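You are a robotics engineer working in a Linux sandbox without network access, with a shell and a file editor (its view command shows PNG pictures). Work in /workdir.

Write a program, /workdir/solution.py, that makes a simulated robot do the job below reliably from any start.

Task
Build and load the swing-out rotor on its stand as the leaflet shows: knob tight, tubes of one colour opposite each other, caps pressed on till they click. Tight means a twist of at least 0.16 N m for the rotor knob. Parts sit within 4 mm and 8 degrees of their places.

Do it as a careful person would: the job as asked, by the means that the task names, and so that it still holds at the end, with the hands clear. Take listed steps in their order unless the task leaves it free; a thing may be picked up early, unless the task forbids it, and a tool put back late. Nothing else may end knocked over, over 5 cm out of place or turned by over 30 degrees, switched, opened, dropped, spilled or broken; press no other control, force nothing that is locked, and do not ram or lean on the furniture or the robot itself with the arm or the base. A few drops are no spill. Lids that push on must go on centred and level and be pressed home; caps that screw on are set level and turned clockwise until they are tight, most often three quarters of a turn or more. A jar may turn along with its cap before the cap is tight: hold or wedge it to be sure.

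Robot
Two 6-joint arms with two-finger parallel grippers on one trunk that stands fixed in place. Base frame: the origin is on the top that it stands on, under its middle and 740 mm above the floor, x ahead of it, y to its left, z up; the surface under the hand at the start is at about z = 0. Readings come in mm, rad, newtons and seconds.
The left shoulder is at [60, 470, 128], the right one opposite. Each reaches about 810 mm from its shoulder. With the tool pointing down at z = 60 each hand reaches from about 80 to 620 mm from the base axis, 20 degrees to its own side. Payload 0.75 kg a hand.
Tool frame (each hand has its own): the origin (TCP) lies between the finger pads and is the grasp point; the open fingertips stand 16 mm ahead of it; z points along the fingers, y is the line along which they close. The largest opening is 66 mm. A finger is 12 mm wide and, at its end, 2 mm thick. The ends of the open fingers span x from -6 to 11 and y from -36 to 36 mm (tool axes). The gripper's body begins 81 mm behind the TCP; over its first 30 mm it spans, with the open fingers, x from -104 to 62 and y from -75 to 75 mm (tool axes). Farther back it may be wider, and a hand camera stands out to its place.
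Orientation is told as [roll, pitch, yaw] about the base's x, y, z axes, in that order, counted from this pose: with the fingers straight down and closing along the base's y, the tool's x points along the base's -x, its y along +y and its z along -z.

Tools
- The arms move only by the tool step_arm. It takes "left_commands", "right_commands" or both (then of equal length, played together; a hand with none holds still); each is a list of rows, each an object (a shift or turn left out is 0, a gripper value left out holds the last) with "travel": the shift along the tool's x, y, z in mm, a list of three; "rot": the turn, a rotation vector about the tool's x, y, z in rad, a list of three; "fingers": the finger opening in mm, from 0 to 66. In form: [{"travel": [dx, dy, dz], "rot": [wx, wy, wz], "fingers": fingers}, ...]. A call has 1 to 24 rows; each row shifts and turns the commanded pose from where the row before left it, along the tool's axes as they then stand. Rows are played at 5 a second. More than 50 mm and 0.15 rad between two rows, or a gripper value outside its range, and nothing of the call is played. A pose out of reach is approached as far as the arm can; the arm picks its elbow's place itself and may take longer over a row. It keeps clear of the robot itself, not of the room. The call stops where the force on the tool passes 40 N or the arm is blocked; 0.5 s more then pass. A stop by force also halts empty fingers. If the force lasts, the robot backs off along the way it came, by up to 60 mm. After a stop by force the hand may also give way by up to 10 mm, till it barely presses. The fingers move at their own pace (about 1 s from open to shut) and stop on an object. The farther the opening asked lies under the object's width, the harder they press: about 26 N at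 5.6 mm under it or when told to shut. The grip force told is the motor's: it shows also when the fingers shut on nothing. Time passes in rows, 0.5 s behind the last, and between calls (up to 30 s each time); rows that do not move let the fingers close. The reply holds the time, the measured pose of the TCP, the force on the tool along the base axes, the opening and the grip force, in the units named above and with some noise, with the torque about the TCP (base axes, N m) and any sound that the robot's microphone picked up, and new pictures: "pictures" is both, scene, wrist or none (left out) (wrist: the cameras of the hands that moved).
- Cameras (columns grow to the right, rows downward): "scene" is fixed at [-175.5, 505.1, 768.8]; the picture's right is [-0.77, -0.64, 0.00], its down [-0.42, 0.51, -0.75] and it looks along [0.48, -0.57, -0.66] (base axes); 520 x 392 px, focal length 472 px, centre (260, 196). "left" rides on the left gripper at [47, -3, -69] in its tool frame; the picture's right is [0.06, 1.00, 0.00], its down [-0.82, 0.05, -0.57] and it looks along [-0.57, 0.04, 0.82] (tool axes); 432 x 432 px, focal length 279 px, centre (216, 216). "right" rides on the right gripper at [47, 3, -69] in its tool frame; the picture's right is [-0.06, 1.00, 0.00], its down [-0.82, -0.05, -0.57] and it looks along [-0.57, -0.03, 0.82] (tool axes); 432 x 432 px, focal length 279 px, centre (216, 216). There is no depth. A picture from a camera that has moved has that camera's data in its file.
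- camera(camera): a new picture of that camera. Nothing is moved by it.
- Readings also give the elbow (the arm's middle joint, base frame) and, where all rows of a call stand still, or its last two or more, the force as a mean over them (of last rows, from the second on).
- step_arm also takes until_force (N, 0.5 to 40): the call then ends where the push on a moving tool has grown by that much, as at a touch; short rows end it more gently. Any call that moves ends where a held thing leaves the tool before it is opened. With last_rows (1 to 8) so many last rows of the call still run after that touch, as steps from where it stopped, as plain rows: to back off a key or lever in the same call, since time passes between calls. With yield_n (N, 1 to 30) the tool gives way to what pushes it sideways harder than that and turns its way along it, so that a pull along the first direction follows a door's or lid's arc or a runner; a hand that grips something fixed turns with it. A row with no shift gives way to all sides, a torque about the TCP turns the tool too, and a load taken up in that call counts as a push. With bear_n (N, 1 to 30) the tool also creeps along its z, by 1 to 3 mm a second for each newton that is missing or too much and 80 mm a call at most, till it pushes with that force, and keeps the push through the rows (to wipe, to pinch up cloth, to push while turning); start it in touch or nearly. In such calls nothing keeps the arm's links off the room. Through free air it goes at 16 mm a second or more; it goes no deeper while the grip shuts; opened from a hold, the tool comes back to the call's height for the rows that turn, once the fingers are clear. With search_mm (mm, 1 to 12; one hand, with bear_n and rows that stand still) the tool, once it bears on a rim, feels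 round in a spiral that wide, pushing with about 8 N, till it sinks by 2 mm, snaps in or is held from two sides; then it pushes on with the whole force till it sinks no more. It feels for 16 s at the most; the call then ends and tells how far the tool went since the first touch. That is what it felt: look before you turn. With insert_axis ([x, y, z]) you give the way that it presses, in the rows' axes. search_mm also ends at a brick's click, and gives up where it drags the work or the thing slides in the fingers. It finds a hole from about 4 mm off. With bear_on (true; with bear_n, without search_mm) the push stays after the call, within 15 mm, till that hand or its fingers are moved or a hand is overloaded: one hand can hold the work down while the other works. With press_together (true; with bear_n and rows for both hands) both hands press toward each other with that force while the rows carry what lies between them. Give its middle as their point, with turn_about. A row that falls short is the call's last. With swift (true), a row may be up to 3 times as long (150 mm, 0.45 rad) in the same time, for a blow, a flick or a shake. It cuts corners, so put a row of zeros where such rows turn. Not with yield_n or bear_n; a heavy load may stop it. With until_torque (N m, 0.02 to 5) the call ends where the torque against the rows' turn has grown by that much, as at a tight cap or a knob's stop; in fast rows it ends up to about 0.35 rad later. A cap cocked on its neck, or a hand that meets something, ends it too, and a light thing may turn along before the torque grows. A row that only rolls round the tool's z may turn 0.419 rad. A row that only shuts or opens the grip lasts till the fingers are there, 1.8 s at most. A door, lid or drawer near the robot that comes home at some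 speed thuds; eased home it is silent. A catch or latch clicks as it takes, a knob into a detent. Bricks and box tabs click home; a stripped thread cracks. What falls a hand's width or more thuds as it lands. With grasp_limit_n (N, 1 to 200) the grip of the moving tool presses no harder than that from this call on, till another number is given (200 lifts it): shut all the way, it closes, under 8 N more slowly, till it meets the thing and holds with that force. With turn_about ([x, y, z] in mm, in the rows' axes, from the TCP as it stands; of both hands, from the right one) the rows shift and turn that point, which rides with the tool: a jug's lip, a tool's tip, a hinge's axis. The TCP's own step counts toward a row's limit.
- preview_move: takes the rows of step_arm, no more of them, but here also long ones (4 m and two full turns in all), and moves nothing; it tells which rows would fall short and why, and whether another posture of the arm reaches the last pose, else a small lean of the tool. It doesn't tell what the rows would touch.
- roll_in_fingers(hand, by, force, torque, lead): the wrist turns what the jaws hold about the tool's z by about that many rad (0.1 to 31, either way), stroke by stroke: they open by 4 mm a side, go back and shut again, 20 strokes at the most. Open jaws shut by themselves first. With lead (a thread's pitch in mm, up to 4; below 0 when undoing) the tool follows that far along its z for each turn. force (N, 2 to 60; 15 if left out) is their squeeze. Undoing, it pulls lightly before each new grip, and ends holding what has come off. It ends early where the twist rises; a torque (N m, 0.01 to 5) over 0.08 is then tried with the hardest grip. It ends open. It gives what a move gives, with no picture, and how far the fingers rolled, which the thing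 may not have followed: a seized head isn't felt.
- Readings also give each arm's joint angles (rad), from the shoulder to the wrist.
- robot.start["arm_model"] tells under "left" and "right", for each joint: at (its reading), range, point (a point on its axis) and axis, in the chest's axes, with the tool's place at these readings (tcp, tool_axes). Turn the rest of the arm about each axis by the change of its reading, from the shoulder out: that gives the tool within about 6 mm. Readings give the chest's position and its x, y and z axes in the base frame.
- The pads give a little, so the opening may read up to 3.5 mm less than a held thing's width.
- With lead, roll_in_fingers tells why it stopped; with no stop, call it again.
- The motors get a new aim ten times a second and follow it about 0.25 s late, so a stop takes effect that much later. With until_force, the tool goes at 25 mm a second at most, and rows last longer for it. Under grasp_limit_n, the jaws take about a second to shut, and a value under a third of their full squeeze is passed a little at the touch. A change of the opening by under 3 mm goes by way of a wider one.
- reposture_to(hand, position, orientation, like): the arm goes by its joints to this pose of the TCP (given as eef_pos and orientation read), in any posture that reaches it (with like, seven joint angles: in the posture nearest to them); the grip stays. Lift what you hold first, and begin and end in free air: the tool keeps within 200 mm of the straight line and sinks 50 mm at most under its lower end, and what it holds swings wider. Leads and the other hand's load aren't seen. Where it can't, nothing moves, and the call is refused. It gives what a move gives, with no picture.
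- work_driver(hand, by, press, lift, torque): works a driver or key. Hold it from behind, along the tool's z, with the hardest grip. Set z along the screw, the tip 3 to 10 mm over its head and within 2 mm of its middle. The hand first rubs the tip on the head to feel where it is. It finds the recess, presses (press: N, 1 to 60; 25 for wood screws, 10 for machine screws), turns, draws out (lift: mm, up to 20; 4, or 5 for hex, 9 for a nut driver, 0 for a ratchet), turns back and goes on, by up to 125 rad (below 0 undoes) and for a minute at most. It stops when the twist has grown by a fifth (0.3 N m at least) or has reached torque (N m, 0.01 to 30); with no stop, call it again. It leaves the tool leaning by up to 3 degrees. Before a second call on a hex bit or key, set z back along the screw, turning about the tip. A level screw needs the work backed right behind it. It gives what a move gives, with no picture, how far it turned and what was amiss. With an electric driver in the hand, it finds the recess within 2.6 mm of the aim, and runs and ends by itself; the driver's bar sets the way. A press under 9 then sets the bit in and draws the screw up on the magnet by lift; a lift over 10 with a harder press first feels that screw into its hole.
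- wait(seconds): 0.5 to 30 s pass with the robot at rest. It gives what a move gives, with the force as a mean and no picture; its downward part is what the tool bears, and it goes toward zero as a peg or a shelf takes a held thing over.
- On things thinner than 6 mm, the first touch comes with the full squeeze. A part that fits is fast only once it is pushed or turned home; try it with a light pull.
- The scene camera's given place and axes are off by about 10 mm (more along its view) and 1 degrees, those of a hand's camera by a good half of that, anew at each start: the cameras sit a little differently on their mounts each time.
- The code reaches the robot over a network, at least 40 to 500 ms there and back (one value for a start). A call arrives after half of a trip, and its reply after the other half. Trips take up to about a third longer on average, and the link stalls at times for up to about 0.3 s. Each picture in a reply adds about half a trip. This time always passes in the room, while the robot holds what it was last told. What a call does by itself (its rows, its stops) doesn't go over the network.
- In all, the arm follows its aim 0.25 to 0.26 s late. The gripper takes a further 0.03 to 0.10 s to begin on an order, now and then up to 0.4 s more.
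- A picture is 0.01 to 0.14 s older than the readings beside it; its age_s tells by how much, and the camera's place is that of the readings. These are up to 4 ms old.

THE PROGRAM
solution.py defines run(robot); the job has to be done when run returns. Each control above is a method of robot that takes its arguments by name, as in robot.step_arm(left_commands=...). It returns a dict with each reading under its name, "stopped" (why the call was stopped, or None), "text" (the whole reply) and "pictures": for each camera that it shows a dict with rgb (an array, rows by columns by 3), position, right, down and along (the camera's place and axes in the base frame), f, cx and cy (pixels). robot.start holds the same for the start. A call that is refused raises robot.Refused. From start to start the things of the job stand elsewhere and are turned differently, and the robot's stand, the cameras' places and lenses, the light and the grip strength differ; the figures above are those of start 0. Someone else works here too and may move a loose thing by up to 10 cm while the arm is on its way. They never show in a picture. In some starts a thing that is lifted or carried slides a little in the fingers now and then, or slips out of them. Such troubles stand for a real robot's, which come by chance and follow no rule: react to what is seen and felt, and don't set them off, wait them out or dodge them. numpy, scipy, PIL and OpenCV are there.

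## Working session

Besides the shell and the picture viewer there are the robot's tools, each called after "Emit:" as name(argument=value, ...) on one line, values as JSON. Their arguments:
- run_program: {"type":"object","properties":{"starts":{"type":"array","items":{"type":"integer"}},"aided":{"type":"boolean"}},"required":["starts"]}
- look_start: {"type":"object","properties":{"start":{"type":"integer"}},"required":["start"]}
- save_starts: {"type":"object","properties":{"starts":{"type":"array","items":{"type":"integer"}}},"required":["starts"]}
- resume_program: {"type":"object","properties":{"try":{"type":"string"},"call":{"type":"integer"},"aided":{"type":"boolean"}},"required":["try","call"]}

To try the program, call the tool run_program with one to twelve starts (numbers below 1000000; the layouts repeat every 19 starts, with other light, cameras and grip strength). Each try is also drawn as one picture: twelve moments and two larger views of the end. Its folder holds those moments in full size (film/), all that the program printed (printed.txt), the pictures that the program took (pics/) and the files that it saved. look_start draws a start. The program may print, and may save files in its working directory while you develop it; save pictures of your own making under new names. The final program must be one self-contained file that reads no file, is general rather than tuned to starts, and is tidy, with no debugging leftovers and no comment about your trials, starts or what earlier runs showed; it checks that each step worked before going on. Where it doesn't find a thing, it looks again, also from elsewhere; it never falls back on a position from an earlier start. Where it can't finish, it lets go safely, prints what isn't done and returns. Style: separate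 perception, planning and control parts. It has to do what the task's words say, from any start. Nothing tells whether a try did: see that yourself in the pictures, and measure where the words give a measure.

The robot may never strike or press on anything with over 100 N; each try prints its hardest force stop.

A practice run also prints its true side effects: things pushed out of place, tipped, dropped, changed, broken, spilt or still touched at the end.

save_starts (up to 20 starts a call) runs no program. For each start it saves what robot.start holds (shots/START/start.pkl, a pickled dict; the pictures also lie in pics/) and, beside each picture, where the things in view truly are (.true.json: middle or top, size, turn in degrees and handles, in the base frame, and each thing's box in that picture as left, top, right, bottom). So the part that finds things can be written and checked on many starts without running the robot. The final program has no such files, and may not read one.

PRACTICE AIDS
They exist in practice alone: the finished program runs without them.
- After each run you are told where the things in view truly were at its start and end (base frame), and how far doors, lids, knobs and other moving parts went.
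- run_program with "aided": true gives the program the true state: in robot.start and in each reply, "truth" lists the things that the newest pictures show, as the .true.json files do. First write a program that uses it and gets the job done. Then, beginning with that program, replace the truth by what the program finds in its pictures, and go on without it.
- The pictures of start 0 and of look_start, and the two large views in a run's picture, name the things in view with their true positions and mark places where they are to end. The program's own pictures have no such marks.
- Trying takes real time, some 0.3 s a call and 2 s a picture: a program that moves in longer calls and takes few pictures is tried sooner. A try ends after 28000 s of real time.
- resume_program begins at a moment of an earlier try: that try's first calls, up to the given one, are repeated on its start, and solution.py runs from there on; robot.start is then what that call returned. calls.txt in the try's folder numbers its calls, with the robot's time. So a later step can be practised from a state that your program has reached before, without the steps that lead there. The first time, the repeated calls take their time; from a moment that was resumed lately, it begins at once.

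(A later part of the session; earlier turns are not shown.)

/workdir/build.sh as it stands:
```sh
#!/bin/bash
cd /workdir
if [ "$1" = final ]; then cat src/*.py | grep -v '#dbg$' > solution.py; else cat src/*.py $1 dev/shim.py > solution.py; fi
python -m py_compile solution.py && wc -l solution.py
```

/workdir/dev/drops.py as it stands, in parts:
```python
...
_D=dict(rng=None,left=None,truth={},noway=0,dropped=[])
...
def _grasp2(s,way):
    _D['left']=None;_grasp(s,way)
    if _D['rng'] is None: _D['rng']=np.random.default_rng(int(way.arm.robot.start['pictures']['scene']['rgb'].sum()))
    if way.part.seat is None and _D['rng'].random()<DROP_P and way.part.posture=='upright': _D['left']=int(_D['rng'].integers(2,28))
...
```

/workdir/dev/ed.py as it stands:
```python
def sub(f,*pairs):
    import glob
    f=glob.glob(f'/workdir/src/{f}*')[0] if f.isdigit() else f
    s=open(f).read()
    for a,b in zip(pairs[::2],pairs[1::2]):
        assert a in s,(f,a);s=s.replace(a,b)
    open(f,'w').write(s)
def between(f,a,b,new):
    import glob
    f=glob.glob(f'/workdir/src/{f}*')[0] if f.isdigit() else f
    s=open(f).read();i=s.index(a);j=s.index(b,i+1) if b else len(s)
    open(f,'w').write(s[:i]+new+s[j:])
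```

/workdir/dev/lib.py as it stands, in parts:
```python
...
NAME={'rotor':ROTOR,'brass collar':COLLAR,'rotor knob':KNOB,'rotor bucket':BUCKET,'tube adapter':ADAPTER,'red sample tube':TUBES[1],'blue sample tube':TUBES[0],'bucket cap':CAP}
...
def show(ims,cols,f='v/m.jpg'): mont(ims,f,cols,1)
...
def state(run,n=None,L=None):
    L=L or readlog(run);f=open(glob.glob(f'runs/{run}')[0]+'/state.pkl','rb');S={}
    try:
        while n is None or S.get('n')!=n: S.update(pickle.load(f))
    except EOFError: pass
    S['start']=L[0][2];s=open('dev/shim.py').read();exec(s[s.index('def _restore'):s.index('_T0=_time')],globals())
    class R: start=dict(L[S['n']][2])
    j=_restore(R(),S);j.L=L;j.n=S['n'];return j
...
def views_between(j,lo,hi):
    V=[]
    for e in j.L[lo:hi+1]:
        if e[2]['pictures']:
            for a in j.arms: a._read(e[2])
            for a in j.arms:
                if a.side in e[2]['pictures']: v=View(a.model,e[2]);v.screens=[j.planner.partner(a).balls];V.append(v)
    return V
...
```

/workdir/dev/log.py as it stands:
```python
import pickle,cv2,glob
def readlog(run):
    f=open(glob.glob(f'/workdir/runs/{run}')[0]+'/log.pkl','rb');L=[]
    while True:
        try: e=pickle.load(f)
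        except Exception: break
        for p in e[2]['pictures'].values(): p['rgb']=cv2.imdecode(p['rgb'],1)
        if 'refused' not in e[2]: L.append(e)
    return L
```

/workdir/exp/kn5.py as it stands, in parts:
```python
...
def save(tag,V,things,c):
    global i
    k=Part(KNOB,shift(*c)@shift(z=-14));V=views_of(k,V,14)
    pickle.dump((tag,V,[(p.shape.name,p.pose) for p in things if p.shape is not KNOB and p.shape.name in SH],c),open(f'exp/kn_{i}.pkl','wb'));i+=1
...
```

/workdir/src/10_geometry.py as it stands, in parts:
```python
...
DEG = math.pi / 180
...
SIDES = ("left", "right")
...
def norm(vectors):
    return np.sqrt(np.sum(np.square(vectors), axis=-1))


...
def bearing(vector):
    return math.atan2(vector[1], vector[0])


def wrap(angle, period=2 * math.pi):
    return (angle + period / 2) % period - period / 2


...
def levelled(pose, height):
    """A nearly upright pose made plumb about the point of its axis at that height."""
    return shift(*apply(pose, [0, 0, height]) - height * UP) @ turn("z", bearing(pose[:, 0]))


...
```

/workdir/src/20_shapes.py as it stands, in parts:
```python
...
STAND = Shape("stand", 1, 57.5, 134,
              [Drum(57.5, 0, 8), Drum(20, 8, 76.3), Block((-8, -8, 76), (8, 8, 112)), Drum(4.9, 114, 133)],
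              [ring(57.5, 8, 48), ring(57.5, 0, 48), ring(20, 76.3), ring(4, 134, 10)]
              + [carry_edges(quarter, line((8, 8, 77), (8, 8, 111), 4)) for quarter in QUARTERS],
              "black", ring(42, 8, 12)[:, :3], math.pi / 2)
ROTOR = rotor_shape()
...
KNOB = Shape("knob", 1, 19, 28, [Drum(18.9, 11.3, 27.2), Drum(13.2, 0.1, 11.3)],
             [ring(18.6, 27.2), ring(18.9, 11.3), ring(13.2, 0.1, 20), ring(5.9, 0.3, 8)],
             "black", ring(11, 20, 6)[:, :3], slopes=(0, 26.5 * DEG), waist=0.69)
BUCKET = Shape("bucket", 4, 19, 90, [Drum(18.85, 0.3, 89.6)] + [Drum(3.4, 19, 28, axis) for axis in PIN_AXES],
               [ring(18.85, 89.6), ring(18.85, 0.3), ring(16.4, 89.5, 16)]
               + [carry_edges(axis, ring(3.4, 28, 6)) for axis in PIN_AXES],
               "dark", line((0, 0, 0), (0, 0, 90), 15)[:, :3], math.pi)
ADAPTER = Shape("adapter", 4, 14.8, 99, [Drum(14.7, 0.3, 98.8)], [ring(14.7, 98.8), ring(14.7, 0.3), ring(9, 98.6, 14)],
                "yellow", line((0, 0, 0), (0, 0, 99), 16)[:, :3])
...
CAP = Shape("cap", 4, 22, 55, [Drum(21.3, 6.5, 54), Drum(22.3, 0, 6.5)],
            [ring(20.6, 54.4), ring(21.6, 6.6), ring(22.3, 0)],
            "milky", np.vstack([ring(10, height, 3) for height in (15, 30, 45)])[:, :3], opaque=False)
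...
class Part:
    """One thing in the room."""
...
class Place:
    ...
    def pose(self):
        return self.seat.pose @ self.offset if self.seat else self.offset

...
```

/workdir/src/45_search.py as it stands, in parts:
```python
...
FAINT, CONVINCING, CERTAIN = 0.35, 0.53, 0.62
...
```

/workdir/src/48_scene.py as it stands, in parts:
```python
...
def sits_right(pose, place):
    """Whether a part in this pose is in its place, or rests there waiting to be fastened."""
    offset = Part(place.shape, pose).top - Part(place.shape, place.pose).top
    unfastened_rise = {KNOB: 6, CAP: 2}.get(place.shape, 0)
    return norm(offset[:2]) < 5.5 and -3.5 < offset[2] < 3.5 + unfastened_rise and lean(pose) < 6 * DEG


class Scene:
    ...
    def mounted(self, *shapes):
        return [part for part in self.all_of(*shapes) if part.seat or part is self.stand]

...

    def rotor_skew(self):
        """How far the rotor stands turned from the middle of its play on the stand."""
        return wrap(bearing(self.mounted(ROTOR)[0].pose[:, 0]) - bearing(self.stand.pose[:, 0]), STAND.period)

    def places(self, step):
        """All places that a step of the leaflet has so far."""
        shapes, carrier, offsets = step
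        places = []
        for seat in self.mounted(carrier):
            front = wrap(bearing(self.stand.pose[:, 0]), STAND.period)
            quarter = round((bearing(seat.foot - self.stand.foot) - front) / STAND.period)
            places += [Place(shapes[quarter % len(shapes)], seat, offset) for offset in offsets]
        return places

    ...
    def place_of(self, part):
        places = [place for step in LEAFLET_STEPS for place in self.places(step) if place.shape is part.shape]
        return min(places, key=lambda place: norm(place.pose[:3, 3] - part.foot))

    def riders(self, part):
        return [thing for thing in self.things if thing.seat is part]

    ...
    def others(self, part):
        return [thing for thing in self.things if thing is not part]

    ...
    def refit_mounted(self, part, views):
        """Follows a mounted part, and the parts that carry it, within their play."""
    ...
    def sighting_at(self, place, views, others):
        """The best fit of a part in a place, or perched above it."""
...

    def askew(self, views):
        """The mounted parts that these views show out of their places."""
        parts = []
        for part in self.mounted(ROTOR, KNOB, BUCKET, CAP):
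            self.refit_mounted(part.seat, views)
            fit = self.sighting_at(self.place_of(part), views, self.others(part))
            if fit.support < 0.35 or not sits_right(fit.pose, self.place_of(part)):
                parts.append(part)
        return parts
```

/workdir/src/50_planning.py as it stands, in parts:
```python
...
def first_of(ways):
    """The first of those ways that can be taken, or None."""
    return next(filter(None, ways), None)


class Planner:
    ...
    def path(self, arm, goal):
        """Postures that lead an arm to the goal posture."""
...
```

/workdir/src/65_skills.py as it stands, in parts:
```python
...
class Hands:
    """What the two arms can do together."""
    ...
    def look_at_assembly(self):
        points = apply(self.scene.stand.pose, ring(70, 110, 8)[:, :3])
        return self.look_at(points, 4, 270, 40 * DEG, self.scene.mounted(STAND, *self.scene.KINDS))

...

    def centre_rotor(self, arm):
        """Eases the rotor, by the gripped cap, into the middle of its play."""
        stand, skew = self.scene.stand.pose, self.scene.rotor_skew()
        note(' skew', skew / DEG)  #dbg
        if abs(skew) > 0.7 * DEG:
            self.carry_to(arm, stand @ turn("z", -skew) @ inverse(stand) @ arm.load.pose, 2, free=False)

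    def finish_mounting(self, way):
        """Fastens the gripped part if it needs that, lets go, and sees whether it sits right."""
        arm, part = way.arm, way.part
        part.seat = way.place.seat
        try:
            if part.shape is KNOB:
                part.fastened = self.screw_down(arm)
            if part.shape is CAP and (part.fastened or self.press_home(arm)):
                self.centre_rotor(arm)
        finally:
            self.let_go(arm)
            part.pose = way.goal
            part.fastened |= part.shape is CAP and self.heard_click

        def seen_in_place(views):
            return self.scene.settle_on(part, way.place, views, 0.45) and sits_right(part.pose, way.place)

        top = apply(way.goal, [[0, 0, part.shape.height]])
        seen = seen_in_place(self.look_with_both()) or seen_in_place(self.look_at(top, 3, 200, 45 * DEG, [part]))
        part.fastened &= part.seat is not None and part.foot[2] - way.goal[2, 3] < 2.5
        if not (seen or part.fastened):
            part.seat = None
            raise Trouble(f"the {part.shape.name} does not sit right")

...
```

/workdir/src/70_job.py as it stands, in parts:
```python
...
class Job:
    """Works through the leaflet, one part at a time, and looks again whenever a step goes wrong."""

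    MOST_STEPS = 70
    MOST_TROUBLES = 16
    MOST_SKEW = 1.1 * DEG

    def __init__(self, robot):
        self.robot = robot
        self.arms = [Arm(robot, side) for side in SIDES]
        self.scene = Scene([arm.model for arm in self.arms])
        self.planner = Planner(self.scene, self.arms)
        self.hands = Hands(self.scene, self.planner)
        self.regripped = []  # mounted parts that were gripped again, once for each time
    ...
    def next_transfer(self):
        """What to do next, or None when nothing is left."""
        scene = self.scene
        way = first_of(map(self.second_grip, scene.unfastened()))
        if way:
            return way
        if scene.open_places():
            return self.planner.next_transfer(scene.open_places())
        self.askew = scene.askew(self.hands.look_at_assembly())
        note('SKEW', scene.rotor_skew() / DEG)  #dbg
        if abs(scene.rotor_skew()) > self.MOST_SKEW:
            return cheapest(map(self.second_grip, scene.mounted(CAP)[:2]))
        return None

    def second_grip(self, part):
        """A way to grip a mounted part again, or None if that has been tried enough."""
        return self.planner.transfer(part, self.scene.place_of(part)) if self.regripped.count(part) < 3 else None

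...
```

```bash
cd /workdir && cat > exp/endest.py <<'E'
exec(open('/workdir/dev/lib.py').read())
def one(run):
    L=readlog(run);j=state(run,None,L);s=j.scene
    TT=[e[2]['truth'] for e in L if e[2].get('truth') and e[2]['pictures'] and len(e[2]['truth'])>=15]
    if not TT or len(s.mounted(CAP))<4: return []
    T=TT[-1];c=np.array([t for t in T if t['name']=='rotor'][0]['centre']);out=[]
    V=views_between(j,len(L)-25,len(L))[-4:]
    def tang(p,c,b=0): return 72*wrap(bearing(p-c)-b,math.pi/2)
    b0=bearing(s.stand.pose[:,0])
    for cap in s.mounted(CAP):
        b=cap.seat;a=[r for r in s.riders(b) if r.shape is ADAPTER][0];t=s.riders(a)[0]
        tr=lambda p:tang(np.array(min((x for x in T if NAME[x['name']] is p.shape),key=lambda x:norm(x['centre']-p.middle))['centre']),c)
        f=s.sighting_at(s.place_of(cap),V,s.others(cap));g=s.sighting_at(s.place_of(t),V,s.others(t))
        out.append([tr(b),tr(a),tr(t)]+[tang(p.middle,s.stand.foot,b0) for p in (b,a,t,cap,Part(CAP,f.pose))]+[tang(Part(t.shape,g.pose).top,s.stand.foot,b0),g.support,72*wrap(b0,math.pi/2)])
    return out
note=lambda *a:0
from multiprocessing import Pool
R=Pool(2,maxtasksperchild=1).map(one,[os.path.basename(d) for p in ('019_start6[126]','020_start69','020_start7[012]','021_start7[79]','021_start8*','023*') for d in sorted(glob.glob('runs/'+p))],1)
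A=np.array(sum(R,[]));np.save('exp/endest.npy',A);print(len(A))
for i,n in enumerate(['b','a','t']):
    print(n,'true rms',np.sqrt((A[:,i]**2).mean()).round(2),'resid',[(m,np.sqrt(((A[:,i]-A[:,3+k])**2).mean()).round(2).item()) for k,m in enumerate(['b','a','t','cap','capfit','tubefit'])])
print('tube vs mean(b,a,t,cap)',(A[:,2]-A[:,3:7].mean(1)).std(),'stand',np.sqrt((A[:,-1]**2).mean()),'tube sup',A[:,-2].mean())
print(A[np.abs(A[:,2])>2.5].round(1))
E
time OMP_NUM_THREADS=1 python exp/endest.py
```

```text
76
b true rms 1.42 resid [('b', 1.19), ('a', 1.34), ('t', 1.5), ('cap', 1.17), ('capfit', 0.76), ('tubefit', 1.09)]
a true rms 1.47 resid [('b', 1.29), ('a', 1.25), ('t', 1.38), ('cap', 1.26), ('capfit', 0.91), ('tubefit', 0.96)]
t true rms 1.78 resid [('b', 1.52), ('a', 1.46), ('t', 1.4), ('cap', 1.43), ('capfit', 1.15), ('tubefit', 0.87)]
tube vs mean(b,a,t,cap) 1.3152186259619232 stand 0.7156782108099707 tube sup 0.7017672112838729
[[ 2.   3.   4.1  1.6  2.5  3.3  2.1  2.1  3.7  0.7 -0.1]
 [ 2.   3.   3.   2.   2.7  3.1  2.   1.9  3.   0.7 -0.1]
 [ 2.   3.   3.   1.8  2.2  2.1  1.2  1.7  2.1  0.7  0.4]
 [-3.  -3.  -3.  -2.3 -2.6 -2.8 -2.7 -2.1 -1.9  0.6 -1.1]
 [-3.  -3.  -3.9 -2.  -2.  -2.3 -0.6 -2.4 -2.5  0.7 -1.1]
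 [-3.  -3.1 -4.1 -2.8 -3.8 -3.7 -3.1 -1.6 -3.1  0.7 -1.1]
 [-3.  -3.  -4.1 -1.8 -1.4 -1.8 -1.5 -1.8 -2.7  0.7 -1.1]
 [-2.  -3.  -3.  -2.2 -2.3 -1.9 -1.8 -2.  -2.9  0.7 -0.1]
 [-3.  -2.  -3.  -2.7 -2.3 -3.  -1.2 -2.6 -3.   0.8 -0.1]
 [ 3.   3.   3.   1.2  1.4  1.   1.5  2.7  3.   0.8 -0.1]
 [ 1.   2.   3.  -0.2  0.7  1.1 -0.8 -0.2  1.3  0.7  0.9]
 [ 3.   2.   3.   0.7  0.3  0.7  1.   1.3  1.1  0.8  1.3]
 [ 2.   2.   3.   2.   2.   2.8  2.1  1.8  2.9  0.7 -1.1]]
real	0m40.942s
user	1m15.320s
sys	0m5.278s
```

```bash
cd /workdir && for r in runs/022_start8[3-8] runs/023_start9[3-8]; do echo $r; grep -A1 "skew\|SKEW" $r/printed.txt | grep "skew\|SKEW\|moved" | sed 's/^\[[0-9]* [0-9]*s\] *//; s/ F .*//; s/moved [0-9.]* //; s/(\([^ ]* [^ ]*\) .*)/(\1)/' | tr '\n' ' '; echo; done
```

```text
runs/022_start83
skew -0.08 skew -0.53 skew -0.09 skew -0.14 SKEW 0.12 
runs/022_start84
skew -0.76 skew -1.20 (0.7 0.5) skew -0.21 skew -0.23 SKEW -0.29 
runs/022_start85
skew -0.04 skew -0.08 skew -0.06 skew 0.03 SKEW 0.21 
runs/022_start86
skew -0.45 skew -1.45 (0.9 -0.3) skew -1.32 (0.2 1.5) skew -0.66 SKEW -0.37 
runs/022_start87
skew -0.13 skew -0.59 skew -1.01 (-0.9 0.2) skew 0.42 SKEW -0.55 
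runs/022_start88
skew -1.27 (-0.2 -0.2) skew 0.03 skew 0.18 skew 0.29 SKEW 0.25 
runs/023_start93
skew 2.19 (-1.8 -0.2) skew 1.25 (0.1 0.9) skew 0.13 skew 0.03 SKEW 0.04 
runs/023_start94
skew -3.11 (1.2 -1.3) skew -0.51 skew -0.30 skew -0.86 (-0.3 -0.7) SKEW -0.94 
runs/023_start97
skew -1.73 (1.0 0.1) skew -0.56 skew 0.15 skew 0.05 SKEW 0.11 
runs/023_start98
skew 1.59 (0.0 1.1) skew 0.35 skew 0.61 skew 0.64 SKEW 0.87 
```

```bash
cd /workdir && cat > /tmp/e.py <<'E'
exec(open('/workdir/dev/ed.py').read())
between('48','    def rotor_skew(self):','    def places(self, step):','''    def skew(self, cap):
        """How far a mounted cap stands turned about the stand from the middle of the play that it has."""
        return wrap(bearing(cap.foot - self.stand.foot) - bearing(self.stand.pose[:, 0]), STAND.period)

''')
between('48','    def askew(self, views):',None,'''    def inspect(self, views):
        """Measures the mounted parts anew; returns those that the views show out of their places."""
        askew = []
        for part in self.mounted(ROTOR, KNOB, BUCKET, CAP):
            self.refit_mounted(part.seat, views)
            fit = self.sighting_at(self.place_of(part), views, self.others(part))
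            if fit.support < FAINT or not sits_right(fit.pose, self.place_of(part)):
                askew.append(part)
            elif part.shape is CAP:
                part.pose = levelled(fit.pose, CAP.height / 2)
        return askew


''')
between('65','    def centre_rotor(self, arm):','        note(\' skew','''    def centre_bucket(self, arm):
        """Eases a bucket and the rotor, by the gripped cap, into the middle of their play."""
        stand, skew = self.scene.stand.pose, self.scene.skew(arm.load)
''')
sub('65','if abs(skew) > 0.7 * DEG:','if abs(skew) > DEG:','self.centre_rotor(arm)','self.centre_bucket(arm)')
between('70','        self.askew = scene.askew(','    def second_grip','''        self.askew = scene.inspect(self.hands.look_at_assembly())
        note('SKEW', np.array([scene.skew(cap) / DEG for cap in scene.mounted(CAP)]))  #dbg
        return first_of(self.second_grip(cap) for cap in scene.mounted(CAP) if abs(scene.skew(cap)) > self.MOST_SKEW)

''')
sub('70','MOST_SKEW = 1.1 * DEG','MOST_SKEW = 1.6 * DEG')
E
python /tmp/e.py; grep -n "rotor_skew\|centre_rotor\|\.askew" src/*.py; tail -5 src/48_scene.py | cat -A | tail -4
cat > dev/knobtest.py <<'E'

# ---- knob practice (development only): drop the knob, up to three times ----
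_D['knobs']=0
def _grasp3(s,way):
    _grasp2(s,way)
    if way.part.shape is KNOB and way.part.seat is None and way.part.posture=='upright' and _D['knobs']<2:
        _D['left']=int(_D['rng'].integers(4,14));_D['knobs']+=1
Hands.grasp=_grasp3
DROP_P=0.0
E
./build.sh "dev/drops.py dev/knobtest.py"
```

```text
src/70_job.py:19:        self.askew = []  # mounted parts that the last inspection showed out of place
src/70_job.py:57:        self.askew = scene.inspect(self.hands.look_at_assembly())
src/70_job.py:106:                + [f"{part.shape.name} does not sit right" for part in self.askew])
                part.pose = levelled(fit.pose, CAP.height / 2)$
        return askew$
$
$
2964 solution.py
```

Emit:
run_program(starts=[113,114,115,116,117,118,119,120], aided=true)

```text
start 113: the program ran to its end; ended at 2453 s after 1011 calls; force stops 0; side effects: none; picture: runs/027_start113/film.png
truly, at the start (base frame, mm): rotor middle [369.0, 164.0, 19.0], turned -82.0 degrees; brass collar middle [166.0, -176.0, 6.0], turned 76.0 degrees; rotor bucket middle [374.0, -163.0, 45.0], turned 94.0 degrees; tube adapter middle [494.0, -345.0, 50.0], turned -150.0 degrees; red sample tube middle [207.0, 243.0, 65.0], turned -86.0 degrees; rotor bucket middle [103.0, -5.0, 45.0], turned 101.0 degrees; blue sample tube middle [214.0, 160.0, 65.0], turned -86.0 degrees; rotor bucket middle [257.0, -11.0, 45.0], turned 44.0 degrees; tube adapter middle [240.0, -117.0, 50.0], turned -114.0 degrees; red sample tube middle [211.0, 201.0, 65.0], turned -86.0 degrees; rotor bucket middle [317.0, -433.0, 45.0], turned 173.0 degrees; tube adapter middle [175.0, -114.0, 50.0], turned 33.0 degrees; blue sample tube middle [217.0, 118.0, 65.0], turned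 -86.0 degrees; rotor knob middle [135.0, 163.0, 14.0], turned 54.0 degrees; bucket cap middle [95.0, -149.0, 28.0], turned -172.0 degrees; bucket cap middle [180.0, -317.0, 28.0], turned 43.0 degrees
truly, at the end (base frame, mm): rotor middle [347.0, -90.0, 95.0], turned -179.0 degrees; brass collar middle [347.0, -90.0, 120.0], turned 37.0 degrees; rotor bucket middle [275.0, -90.0, 65.0], turned 2.0 degrees; tube adapter middle [345.0, -17.0, 74.0], turned -163.0 degrees; red sample tube middle [346.0, -161.0, 90.0], turned -115.0 degrees; rotor bucket middle [419.0, -88.0, 65.0], turned 1.0 degrees; tube adapter middle [419.0, -87.0, 74.0], turned 142.0 degrees; blue sample tube middle [274.0, -88.0, 90.0], turned -160.0 degrees; rotor bucket middle [346.0, -18.0, 65.0], turned 90.0 degrees; tube adapter middle [347.0, -162.0, 74.0], turned -111.0 degrees; red sample tube middle [345.0, -16.0, 90.0], turned -145.0 degrees; rotor bucket middle [348.0, -162.0, 65.0], turned 91.0 degrees; tube adapter middle [275.0, -89.0, 74.0], turned 31.0 degrees; blue sample tube middle [419.0, -86.0, 90.0], turned -103.0 degrees; rotor knob middle [347.0, -90.0, 140.0], turned 56.0 degrees; bucket cap middle [348.0, -162.0, 130.0], turned 38.0 degrees

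start 114: the program ran to its end; ended at 2168 s after 978 calls; force stops 0; side effects: none; picture: runs/027_start114/film.png
truly, at the start (base frame, mm): rotor middle [372.0, 229.0, 19.0], turned 86.0 degrees; brass collar middle [151.0, -215.0, 6.0], turned 15.0 degrees; rotor bucket middle [272.0, -359.0, 45.0], turned 0.0 degrees; tube adapter middle [559.0, -451.0, 50.0], turned 54.0 degrees; red sample tube middle [181.0, 251.0, 65.0], turned -69.0 degrees; rotor bucket middle [163.0, -43.0, 45.0], turned -141.0 degrees; tube adapter middle [380.0, -382.0, 50.0], turned -120.0 degrees; blue sample tube middle [211.0, 173.0, 65.0], turned -69.0 degrees; rotor bucket middle [418.0, -154.0, 45.0], turned -180.0 degrees; tube adapter middle [172.0, -347.0, 50.0], turned 158.0 degrees; red sample tube middle [196.0, 212.0, 65.0], turned -69.0 degrees; rotor bucket middle [332.0, -473.0, 45.0], turned 156.0 degrees; tube adapter middle [345.0, -298.0, 50.0], turned 108.0 degrees; blue sample tube middle [226.0, 133.0, 65.0], turned -69.0 degrees; rotor knob middle [237.0, -104.0, 14.0], turned -175.0 degrees; bucket cap middle [294.0, -175.0, 28.0], turned 21.0 degrees
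truly, at the end (base frame, mm): rotor middle [347.0, -90.0, 95.0], turned 0.0 degrees; brass collar middle [347.0, -90.0, 120.0], turned -143.0 degrees; rotor bucket middle [348.0, -161.0, 65.0], turned 90.0 degrees; tube adapter middle [348.0, -16.0, 74.0], turned 144.0 degrees; red sample tube middle [348.0, -159.0, 90.0], turned -116.0 degrees; rotor bucket middle [274.0, -91.0, 65.0], turned 180.0 degrees; tube adapter middle [348.0, -160.0, 74.0], turned -111.0 degrees; blue sample tube middle [274.0, -92.0, 90.0], turned -88.0 degrees; rotor bucket middle [418.0, -91.0, 65.0], turned -180.0 degrees; tube adapter middle [418.0, -91.0, 74.0], turned -54.0 degrees; red sample tube middle [348.0, -16.0, 90.0], turned -158.0 degrees; rotor bucket middle [348.0, -17.0, 65.0], turned -90.0 degrees; tube adapter middle [274.0, -91.0, 74.0], turned -1.0 degrees; blue sample tube middle [418.0, -91.0, 90.0], turned -116.0 degrees; rotor knob middle [347.0, -90.0, 140.0], turned -60.0 degrees; bucket cap middle [274.0, -91.0, 130.0], turned -10.0 degrees

start 115: the program ran to its end; ended at 2099 s after 882 calls; force stops 0; side effects: none; picture: runs/027_start115/film.png
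truly, at the start (base frame, mm): rotor middle [351.0, 187.0, 19.0], turned -91.0 degrees; brass collar middle [293.0, -293.0, 6.0], turned -20.0 degrees; rotor bucket middle [327.0, -227.0, 45.0], turned 92.0 degrees; tube adapter middle [315.0, -387.0, 50.0], turned -141.0 degrees; red sample tube middle [137.0, 208.0, 65.0], turned -64.0 degrees; rotor bucket middle [159.0, -66.0, 45.0], turned -64.0 degrees; tube adapter middle [435.0, -70.0, 50.0], turned -81.0 degrees; blue sample tube middle [174.0, 133.0, 65.0], turned -64.0 degrees; rotor bucket middle [242.0, -53.0, 45.0], turned -151.0 degrees; tube adapter middle [378.0, -304.0, 50.0], turned -171.0 degrees; red sample tube middle [156.0, 171.0, 65.0], turned -64.0 degrees; rotor bucket middle [398.0, 26.0, 45.0], turned 143.0 degrees; tube adapter middle [246.0, -179.0, 50.0], turned -95.0 degrees; blue sample tube middle [193.0, 95.0, 65.0], turned -64.0 degrees; bucket cap middle [240.0, -384.0, 28.0], turned -180.0 degrees; bucket cap middle [522.0, -351.0, 28.0], turned 18.0 degrees
truly, at the end (base frame, mm): rotor middle [347.0, -89.0, 95.0], turned 0.0 degrees; brass collar middle [347.0, -90.0, 120.0], turned 82.0 degrees; rotor bucket middle [275.0, -89.0, 65.0], turned 180.0 degrees; tube adapter middle [347.0, -17.0, 74.0], turned 162.0 degrees; red sample tube middle [347.0, -16.0, 90.0], turned -123.0 degrees; rotor bucket middle [420.0, -88.0, 65.0], turned -180.0 degrees; tube adapter middle [419.0, -89.0, 74.0], turned -152.0 degrees; blue sample tube middle [419.0, -89.0, 90.0], turned -94.0 degrees; rotor bucket middle [348.0, -161.0, 65.0], turned -91.0 degrees; tube adapter middle [276.0, -90.0, 74.0], turned -18.0 degrees; red sample tube middle [348.0, -162.0, 90.0], turned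 -45.0 degrees; rotor bucket middle [347.0, -17.0, 65.0], turned -89.0 degrees; tube adapter middle [348.0, -162.0, 74.0], turned 135.0 degrees; blue sample tube middle [276.0, -91.0, 90.0], turned -58.0 degrees; rotor knob middle [347.0, -90.0, 140.0], turned -7.0 degrees; bucket cap middle [420.0, -88.0, 130.0], turned 77.0 degrees

start 116: the program ran to its end; ended at 1892 s after 873 calls; force stops 0; side effects: none; picture: runs/027_start116/film.png
truly, at the start (base frame, mm): rotor middle [413.0, 145.0, 19.0], turned -89.0 degrees; brass collar middle [288.0, -139.0, 6.0], turned -64.0 degrees; rotor bucket middle [230.0, -35.0, 45.0], turned 60.0 degrees; tube adapter middle [169.0, -313.0, 50.0], turned 90.0 degrees; red sample tube middle [200.0, 236.0, 65.0], turned -74.0 degrees; rotor bucket middle [362.0, -171.0, 45.0], turned 9.0 degrees; tube adapter middle [221.0, -113.0, 50.0], turned 51.0 degrees; blue sample tube middle [224.0, 155.0, 65.0], turned -74.0 degrees; rotor bucket middle [249.0, -221.0, 45.0], turned -113.0 degrees; tube adapter middle [429.0, -14.0, 50.0], turned 117.0 degrees; red sample tube middle [212.0, 195.0, 65.0], turned -74.0 degrees; rotor bucket middle [440.0, -500.0, 45.0], turned -122.0 degrees; tube adapter middle [512.0, -461.0, 50.0], turned -132.0 degrees; blue sample tube middle [235.0, 114.0, 65.0], turned -74.0 degrees; rotor knob middle [471.0, -127.0, 14.0], turned 99.0 degrees; bucket cap middle [428.0, -380.0, 28.0], turned 26.0 degrees
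truly, at the end (base frame, mm): rotor middle [397.0, -90.0, 95.0], turned -180.0 degrees; brass collar middle [397.0, -90.0, 120.0], turned -81.0 degrees; rotor bucket middle [469.0, -89.0, 65.0], turned -179.0 degrees; tube adapter middle [396.0, -18.0, 74.0], turned -55.0 degrees; red sample tube middle [395.0, -18.0, 90.0], turned -90.0 degrees; rotor bucket middle [398.0, -163.0, 65.0], turned 90.0 degrees; tube adapter middle [326.0, -90.0, 74.0], turned 51.0 degrees; blue sample tube middle [327.0, -90.0, 90.0], turned -150.0 degrees; rotor bucket middle [325.0, -90.0, 65.0], turned 0.0 degrees; tube adapter middle [398.0, -164.0, 74.0], turned 86.0 degrees; red sample tube middle [398.0, -164.0, 90.0], turned -43.0 degrees; rotor bucket middle [397.0, -18.0, 65.0], turned -90.0 degrees; tube adapter middle [470.0, -89.0, 74.0], turned -147.0 degrees; blue sample tube middle [470.0, -89.0, 90.0], turned -102.0 degrees; rotor knob middle [397.0, -90.0, 140.0], turned -10.0 degrees; bucket cap middle [325.0, -90.0, 130.0], turned -172.0 degrees

start 117: the program ran to its end; ended at 1829 s after 948 calls; force stops 0; side effects: none; picture: runs/027_start117/film.png
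truly, at the start (base frame, mm): rotor middle [416.0, 113.0, 19.0], turned 174.0 degrees; brass collar middle [163.0, -44.0, 6.0], turned -115.0 degrees; rotor bucket middle [318.0, -574.0, 45.0], turned -46.0 degrees; tube adapter middle [357.0, -215.0, 50.0], turned 84.0 degrees; red sample tube middle [218.0, 162.0, 65.0], turned -109.0 degrees; rotor bucket middle [105.0, -259.0, 45.0], turned 1.0 degrees; tube adapter middle [486.0, -322.0, 50.0], turned -64.0 degrees; blue sample tube middle [191.0, 83.0, 65.0], turned -109.0 degrees; rotor bucket middle [447.0, -74.0, 45.0], turned 141.0 degrees; tube adapter middle [471.0, -206.0, 50.0], turned 160.0 degrees; red sample tube middle [204.0, 122.0, 65.0], turned -109.0 degrees; rotor bucket middle [258.0, -167.0, 45.0], turned 102.0 degrees; tube adapter middle [398.0, -298.0, 50.0], turned -19.0 degrees; blue sample tube middle [177.0, 43.0, 65.0], turned -109.0 degrees; rotor knob middle [173.0, -177.0, 14.0], turned -54.0 degrees; bucket cap middle [292.0, -386.0, 28.0], turned 136.0 degrees
truly, at the end (base frame, mm): rotor middle [397.0, -140.0, 95.0], turned 90.0 degrees; brass collar middle [397.0, -140.0, 120.0], turned -42.0 degrees; rotor bucket middle [325.0, -139.0, 65.0], turned 1.0 degrees; tube adapter middle [396.0, -214.0, 74.0], turned 84.0 degrees; red sample tube middle [397.0, -66.0, 90.0], turned -140.0 degrees; rotor bucket middle [469.0, -139.0, 65.0], turned 178.0 degrees; tube adapter middle [469.0, -139.0, 74.0], turned -21.0 degrees; blue sample tube middle [470.0, -138.0, 90.0], turned -144.0 degrees; rotor bucket middle [397.0, -68.0, 65.0], turned -90.0 degrees; tube adapter middle [326.0, -139.0, 74.0], turned -170.0 degrees; red sample tube middle [396.0, -214.0, 90.0],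 turned -142.0 degrees; rotor bucket middle [396.0, -213.0, 65.0], turned 90.0 degrees; tube adapter middle [397.0, -67.0, 74.0], turned 88.0 degrees; blue sample tube middle [326.0, -138.0, 90.0], turned -104.0 degrees; rotor knob middle [397.0, -140.0, 140.0], turned 74.0 degrees; bucket cap middle [325.0, -139.0, 130.0], turned 47.0 degrees

start 118: the program ran to its end; ended at 1973 s after 848 calls; force stops 0; side effects: none; picture: runs/027_start118/film.png
truly, at the start (base frame, mm): rotor middle [311.0, 126.0, 19.0], turned -111.0 degrees; brass collar middle [111.0, -277.0, 6.0], turned -13.0 degrees; rotor bucket middle [235.0, -376.0, 45.0], turned 79.0 degrees; tube adapter middle [329.0, -499.0, 50.0], turned 144.0 degrees; red sample tube middle [105.0, 129.0, 65.0], turned -88.0 degrees; rotor bucket middle [199.0, -181.0, 19.0], turned 180.0 degrees; tube adapter middle [511.0, -480.0, 50.0], turned 23.0 degrees; blue sample tube middle [108.0, 45.0, 65.0], turned -88.0 degrees; rotor bucket middle [126.0, -183.0, 45.0], turned -83.0 degrees; tube adapter middle [255.0, -446.0, 50.0], turned -97.0 degrees; red sample tube middle [106.0, 87.0, 65.0], turned -88.0 degrees; rotor bucket middle [225.0, -56.0, 45.0], turned 128.0 degrees; tube adapter middle [372.0, -69.0, 50.0], turned 174.0 degrees; blue sample tube middle [109.0, 3.0, 65.0], turned -88.0 degrees; rotor knob middle [104.0, -105.0, 14.0], turned -47.0 degrees; bucket cap middle [251.0, -214.0, 28.0], turned 71.0 degrees
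truly, at the end (base frame, mm): rotor middle [297.0, -140.0, 95.0], turned 180.0 degrees; brass collar middle [297.0, -140.0, 120.0], turned -120.0 degrees; rotor bucket middle [297.0, -212.0, 65.0], turned 89.0 degrees; tube adapter middle [296.0, -213.0, 74.0], turned 84.0 degrees; red sample tube middle [298.0, -69.0, 90.0], turned -119.0 degrees; rotor bucket middle [369.0, -140.0, 65.0], turned -2.0 degrees; tube adapter middle [225.0, -139.0, 74.0], turned 84.0 degrees; blue sample tube middle [224.0, -139.0, 90.0], turned -114.0 degrees; rotor bucket middle [225.0, -139.0, 65.0], turned 0.0 degrees; tube adapter middle [369.0, -140.0, 74.0], turned 63.0 degrees; red sample tube middle [296.0, -213.0, 90.0], turned -134.0 degrees; rotor bucket middle [297.0, -68.0, 65.0], turned 90.0 degrees; tube adapter middle [298.0, -68.0, 74.0], turned 176.0 degrees; blue sample tube middle [369.0, -141.0, 90.0], turned -122.0 degrees; rotor knob middle [297.0, -140.0, 140.0], turned -120.0 degrees; bucket cap middle [369.0, -140.0, 130.0], turned -23.0 degrees

start 119: the program ran to its end; ended at 2184 s after 921 calls; force stops 0; side effects: none; picture: runs/027_start119/film.png
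truly, at the start (base frame, mm): rotor middle [350.0, 176.0, 19.0], turned 83.0 degrees; brass collar middle [132.0, -323.0, 6.0], turned -74.0 degrees; rotor bucket middle [382.0, -253.0, 45.0], turned -30.0 degrees; tube adapter middle [216.0, -54.0, 50.0], turned 23.0 degrees; red sample tube middle [136.0, 146.0, 65.0], turned -59.0 degrees; rotor bucket middle [196.0, -143.0, 45.0], turned 96.0 degrees; tube adapter middle [615.0, -384.0, 50.0], turned 15.0 degrees; blue sample tube middle [179.0, 74.0, 65.0], turned -59.0 degrees; rotor bucket middle [410.0, -349.0, 45.0], turned -85.0 degrees; tube adapter middle [63.0, -274.0, 50.0], turned 126.0 degrees; red sample tube middle [158.0, 110.0, 65.0], turned -59.0 degrees; rotor bucket middle [359.0, 3.0, 45.0], turned 105.0 degrees; tube adapter middle [497.0, -363.0, 50.0], turned 98.0 degrees; blue sample tube middle [201.0, 38.0, 65.0], turned -59.0 degrees; rotor knob middle [334.0, -361.0, 14.0], turned -71.0 degrees; bucket cap middle [204.0, -345.0, 28.0], turned -96.0 degrees
truly, at the end (base frame, mm): rotor middle [347.0, -90.0, 95.0], turned 180.0 degrees; brass collar middle [347.0, -90.0, 120.0], turned 173.0 degrees; rotor bucket middle [348.0, -161.0, 65.0], turned -90.0 degrees; tube adapter middle [349.0, -161.0, 74.0], turned -2.0 degrees; red sample tube middle [347.0, -17.0, 90.0], turned 17.0 degrees; rotor bucket middle [275.0, -89.0, 65.0], turned -180.0 degrees; tube adapter middle [348.0, -18.0, 74.0], turned 69.0 degrees; blue sample tube middle [420.0, -87.0, 90.0], turned -92.0 degrees; rotor bucket middle [347.0, -18.0, 65.0], turned 90.0 degrees; tube adapter middle [419.0, -88.0, 74.0], turned -54.0 degrees; red sample tube middle [348.0, -161.0, 90.0], turned -104.0 degrees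; rotor bucket middle [419.0, -89.0, 65.0], turned 0.0 degrees; tube adapter middle [275.0, -90.0, 74.0], turned 149.0 degrees; blue sample tube middle [275.0, -91.0, 90.0], turned -70.0 degrees; rotor knob middle [347.0, -90.0, 140.0], turned -25.0 degrees; bucket cap middle [348.0, -161.0, 130.0], turned -171.0 degrees

start 120: the program ran to its end; ended at 2269 s after 1032 calls; force stops 0; side effects: none; picture: runs/027_start120/film.png
truly, at the start (base frame, mm): rotor middle [406.0, 133.0, 19.0], turned 92.0 degrees; brass collar middle [384.0, -398.0, 6.0], turned -62.0 degrees; rotor bucket middle [142.0, -136.0, 45.0], turned 50.0 degrees; tube adapter middle [211.0, -552.0, 50.0], turned -6.0 degrees; red sample tube middle [216.0, 147.0, 65.0], turned -128.0 degrees; rotor bucket middle [372.0, -61.0, 45.0], turned -134.0 degrees; tube adapter middle [162.0, -224.0, 50.0], turned 107.0 degrees; blue sample tube middle [165.0, 81.0, 65.0], turned -128.0 degrees; rotor bucket middle [423.0, -219.0, 45.0], turned -96.0 degrees; tube adapter middle [305.0, -27.0, 50.0], turned -7.0 degrees; red sample tube middle [191.0, 114.0, 65.0], turned -128.0 degrees; rotor bucket middle [249.0, -207.0, 45.0], turned 172.0 degrees; tube adapter middle [370.0, -472.0, 50.0], turned -137.0 degrees; blue sample tube middle [139.0, 48.0, 65.0], turned -128.0 degrees; rotor knob middle [451.0, -321.0, 14.0], turned -173.0 degrees; bucket cap middle [610.0, -402.0, 28.0], turned -75.0 degrees
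truly, at the end (base frame, mm): rotor middle [397.0, -140.0, 95.0], turned 1.0 degrees; brass collar middle [397.0, -140.0, 120.0], turned -4.0 degrees; rotor bucket middle [469.0, -140.0, 65.0], turned -1.0 degrees; tube adapter middle [326.0, -140.0, 74.0], turned 115.0 degrees; red sample tube middle [395.0, -69.0, 90.0], turned -130.0 degrees; rotor bucket middle [396.0, -69.0, 65.0], turned 91.0 degrees; tube adapter middle [469.0, -140.0, 74.0], turned -42.0 degrees; blue sample tube middle [469.0, -140.0, 90.0], turned -156.0 degrees; rotor bucket middle [325.0, -140.0, 65.0], turned -178.0 degrees; tube adapter middle [396.0, -69.0, 74.0], turned -10.0 degrees; red sample tube middle [399.0, -215.0, 90.0], turned -152.0 degrees; rotor bucket middle [398.0, -213.0, 65.0], turned 91.0 degrees; tube adapter middle [398.0, -214.0, 74.0], turned 149.0 degrees; blue sample tube middle [326.0, -140.0, 90.0], turned -129.0 degrees; rotor knob middle [397.0, -140.0, 140.0], turned 48.0 degrees; bucket cap middle [469.0, -140.0, 130.0], turned -29.0 degrees
```

```bash
cd /workdir; python dev/endoff.py '027*'; for r in runs/027_*; do echo == $r; grep "Trouble\|NB \|TAKE knob\|skew\|SKEW\|built\|Not done\|CRASH\|BLOCKED" $r/printed.txt | sed 's/^\[\([0-9]*\) [0-9]*s\] */\1 /; s/ cost.*//' | cut -c1-90 | tr '\n' ';'; echo; done
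```

```text
027_start113 yaw 1.0 tang b [2 1 0 1] a [ 3  2 -1  0] t [ 4  2 -2 -1] rad t [ 0  2  1 -1] max 4.0
027_start114 yaw 0.0 tang b [-1 -1  1  1] a [-1 -1  1  1] t [-1 -1  2  1] rad t [-1  2  1 -3] max 3.2
027_start115 yaw 0.0 tang b [1 0 0 1] a [0 0 1 1] t [0 0 2 1] rad t [ 0  1 -1  1] max 2.2
027_start116 yaw 0.0 tang b [1 0 0 1] a [1 1 0 1] t [1 2 0 1] rad t [ 1  0 -2  2] max 2.2
027_start117 yaw 0.0 tang b [ 1  0 -1 -1] a [ 1  0 -1 -1] t [ 2  0 -2 -1] rad t [ 1  2 -1  2] max 2.2
027_start118 yaw 0.0 tang b [ 0  0 -1  0] a [ 0 -1 -1 -1] t [-1 -1 -1 -1] rad t [ 0 -1  1  1] max 1.4
027_start119 yaw 0.0 tang b [ 1  0 -1  1] a [ 2 -1  0  2] t [3 0 1 1] rad t [ 1  1  0 -1] max 3.2
027_start120 yaw 1.0 tang b [0 1 0 1] a [0 1 0 1] t [0 2 0 2] rad t [ 0 -1 -1  3] max 3.6
rms [[0.56, 0.85], [1.02, 1.12], [1.37, 1.53]]
== runs/027_start113
166 TAKE knob (136.2 164.9 14.0) lean 0 left tilt 10;175 NB drop knob;Trouble: the knob slipped out of the fingers;258 NB ok kno[170,128,14]t180;258 TAKE knob (171.3 129.8 14.3) lean 180 left tilt 140;280 TAKE knob (422.1 237.6 19.1) lean 90 left tilt 90;301 TAKE knob (389.5 229.8 18.7) lean 89 left tilt 40;322 TAKE knob (125.6 87.5 13.9) lean 0 right tilt 0;Trouble: the fingers missed the knob;412 TAKE knob (119.2 148.4 14.0) lean 0 left tilt 0;421 NB drop knob;Trouble: the knob slipped out of the fingers;504 TAKE knob (121.0 145.5 14.0) lean 0 left tilt 0;523 TAKE knob (125.4 87.8 13.9) lean 0 right tilt 0;921 skew 1.08;946 skew 0.59;970 skew -1.27;996 skew -0.19;1009 SKEW (-0.5 1.5 0.6 0.6);The rotor is built and loaded.;
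== runs/027_start114
118 TAKE knob (240.6 -103.4 13.7) lean 0 right tilt 0;127 NB drop knob;Trouble: the knob slipped out of the fingers;209 TAKE knob (242.0 -101.4 13.8) lean 0 right tilt 0;219 NB drop knob;Trouble: the knob slipped out of the fingers;301 NB ok kno[180,-127,19]t90;352 TAKE knob (183.5 -127.3 18.9) lean 88 right tilt 80;371 TAKE knob (109.9 -219.8 18.8) lean 89 right tilt 50;392 TAKE knob (126.8 -175.8 14.0) lean 0 right tilt 0;799 skew 1.98;825 skew 1.26;851 skew -0.12;Trouble: the cap is not where it was;963 skew 0.92;976 SKEW (0.6 -0.1 -0.3 0.9);The rotor is built and loaded.;
== runs/027_start115
189 TAKE knob (71.7 -184.6 13.8) lean 0 right tilt 0;198 NB drop knob;Trouble: the knob slipped out of the fingers;300 TAKE knob (114.5 -133.7 14.0) lean 0 right tilt 10;308 NB drop knob;Trouble: the knob slipped out of the fingers;390 TAKE knob (111.9 -135.6 14.3) lean 0 right tilt 10;409 TAKE knob (138.0 -175.6 14.1) lean 0 right tilt 0;784 skew -1.57;814 skew -0.23;840 skew -0.63;867 skew 0.37;880 SKEW (-1.3 0.3 0.5 -0.5);The rotor is built and loaded.;
== runs/027_start116
119 TAKE knob (468.1 -126.7 13.2) lean 0 right tilt 0;127 NB drop knob;Trouble: the knob slipped out of the fingers;209 TAKE knob (471.2 -128.2 13.6) lean 0 right tilt 0;218 NB drop knob;Trouble: the knob slipped out of the fingers;300 TAKE knob (469.8 -129.7 13.5) lean 0 right tilt 0;356 BLOCKED;401 TAKE knob (130.7 -36.0 13.9) lean 0 right tilt 0;779 skew -0.33;804 skew -1.55;830 skew -0.69;858 skew 0.37;871 SKEW (0.5 -0.9 -0.3 0.4);The rotor is built and loaded.;
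== runs/027_start117
189 TAKE knob (170.5 -178.7 13.8) lean 0 right tilt 0;198 NB drop knob;Trouble: the knob slipped out of the fingers;280 TAKE knob (167.0 -138.2 14.2) lean 0 right tilt 0;289 NB drop knob;Trouble: the knob slipped out of the fingers;371 NB ok kno[307,19,19]t90;371 TAKE knob (307.1 16.8 19.3) lean 89 left tilt 50;392 TAKE knob (298.9 58.6 14.5) lean 0 right tilt 0;Trouble: the adapter slipped out of the fingers;856 skew 1.54;883 skew -0.19;907 skew -2.03;933 skew -1.00;946 SKEW (-0.6 0.5 -0.8 -0.1);The rotor is built and loaded.;
== runs/027_start118
79 NB ok buc[199,-181,19]t90;192 TAKE knob (103.8 -107.8 14.2) lean 0 right tilt 0;201 NB drop knob;Trouble: the knob slipped out of the fingers;283 TAKE knob (127.9 -86.8 14.1) lean 0 right tilt 0;292 NB drop knob;Trouble: the knob slipped out of the fingers;374 TAKE knob (126.0 -87.0 14.1) lean 0 right tilt 0;752 skew 0.41;778 skew 2.53;805 skew 1.35;832 skew 1.42;846 SKEW (-0.6 -0.1 0.3 -0.3);The rotor is built and loaded.;
== runs/027_start119
169 TAKE knob (334.3 -362.7 13.5) lean 0 right tilt 0;178 NB drop knob;Trouble: the knob slipped out of the fingers;261 TAKE knob (320.4 -352.5 13.6) lean 0 right tilt 0;270 NB drop knob;Trouble: the knob slipped out of the fingers;352 NB ok kno[270,-396,14]t180;352 TAKE knob (270.6 -397.5 13.8) lean 180 right tilt 130;372 TAKE knob (233.4 -307.9 19.1) lean 90 right tilt 90;392 TAKE knob (234.7 -306.6 19.3) lean 89 right tilt 50;413 TAKE knob (238.2 -309.6 14.2) lean 0 right tilt 0;824 skew 1.16;849 skew 0.42;880 skew -0.65;906 skew 0.00;919 SKEW (-0.9 -0.6 0.6 0.8);The rotor is built and loaded.;
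== runs/027_start120
Trouble: the bucket slipped out of the fingers;171 NB ok buc[261,-131,19]t90;Trouble: the collar slipped out of the fingers;375 TAKE knob (452.1 -322.2 13.3) lean 0 right tilt 0;385 NB drop knob;Trouble: the knob slipped out of the fingers;467 TAKE knob (454.5 -314.0 13.5) lean 0 right tilt 0;476 NB drop knob;Trouble: the knob slipped out of the fingers;558 TAKE knob (454.6 -309.6 13.5) lean 0 right tilt 0;936 skew -2.53;964 skew 1.02;991 skew 0.65;1016 skew -1.00;1030 SKEW (0.1 -0.4 -0.3 0.4);The rotor is built and loaded.;
```

```bash
cd /workdir && cat > exp/b118.py <<'E'
exec(open('/workdir/dev/lib.py').read())
L=readlog('027_start118');last=None
for i,e in enumerate(L[:82]):
    if e[2]['pictures']:
        B=sorted((tuple(int(x) for x in t['centre']),t['tilt']) for t in e[2]['truth'] if t['name']=='rotor bucket' and t['centre'][1]>-300)
        if B!=last: print(i,round(e[2]['clock']),list(e[2]['pictures']),B)
        last=B
ims=[cv2.resize(L[0][2]['pictures']['scene']['rgb'][60:360,150:450],(600,600),interpolation=cv2.INTER_CUBIC)]+[cv2.resize(L[0][2]['pictures'][s]['rgb'],(600,600))[::-1,::-1].copy() for s in SIDES]
show([(255*(i/255.)**.6).astype(np.uint8) for i in ims],3)
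E
OMP_NUM_THREADS=1 python exp/b118.py
```

```text
0 0 ['scene', 'right', 'left'] [((126, -183, 45), 0), ((199, -181, 19), 90), ((225, -56, 45), 0)]
```

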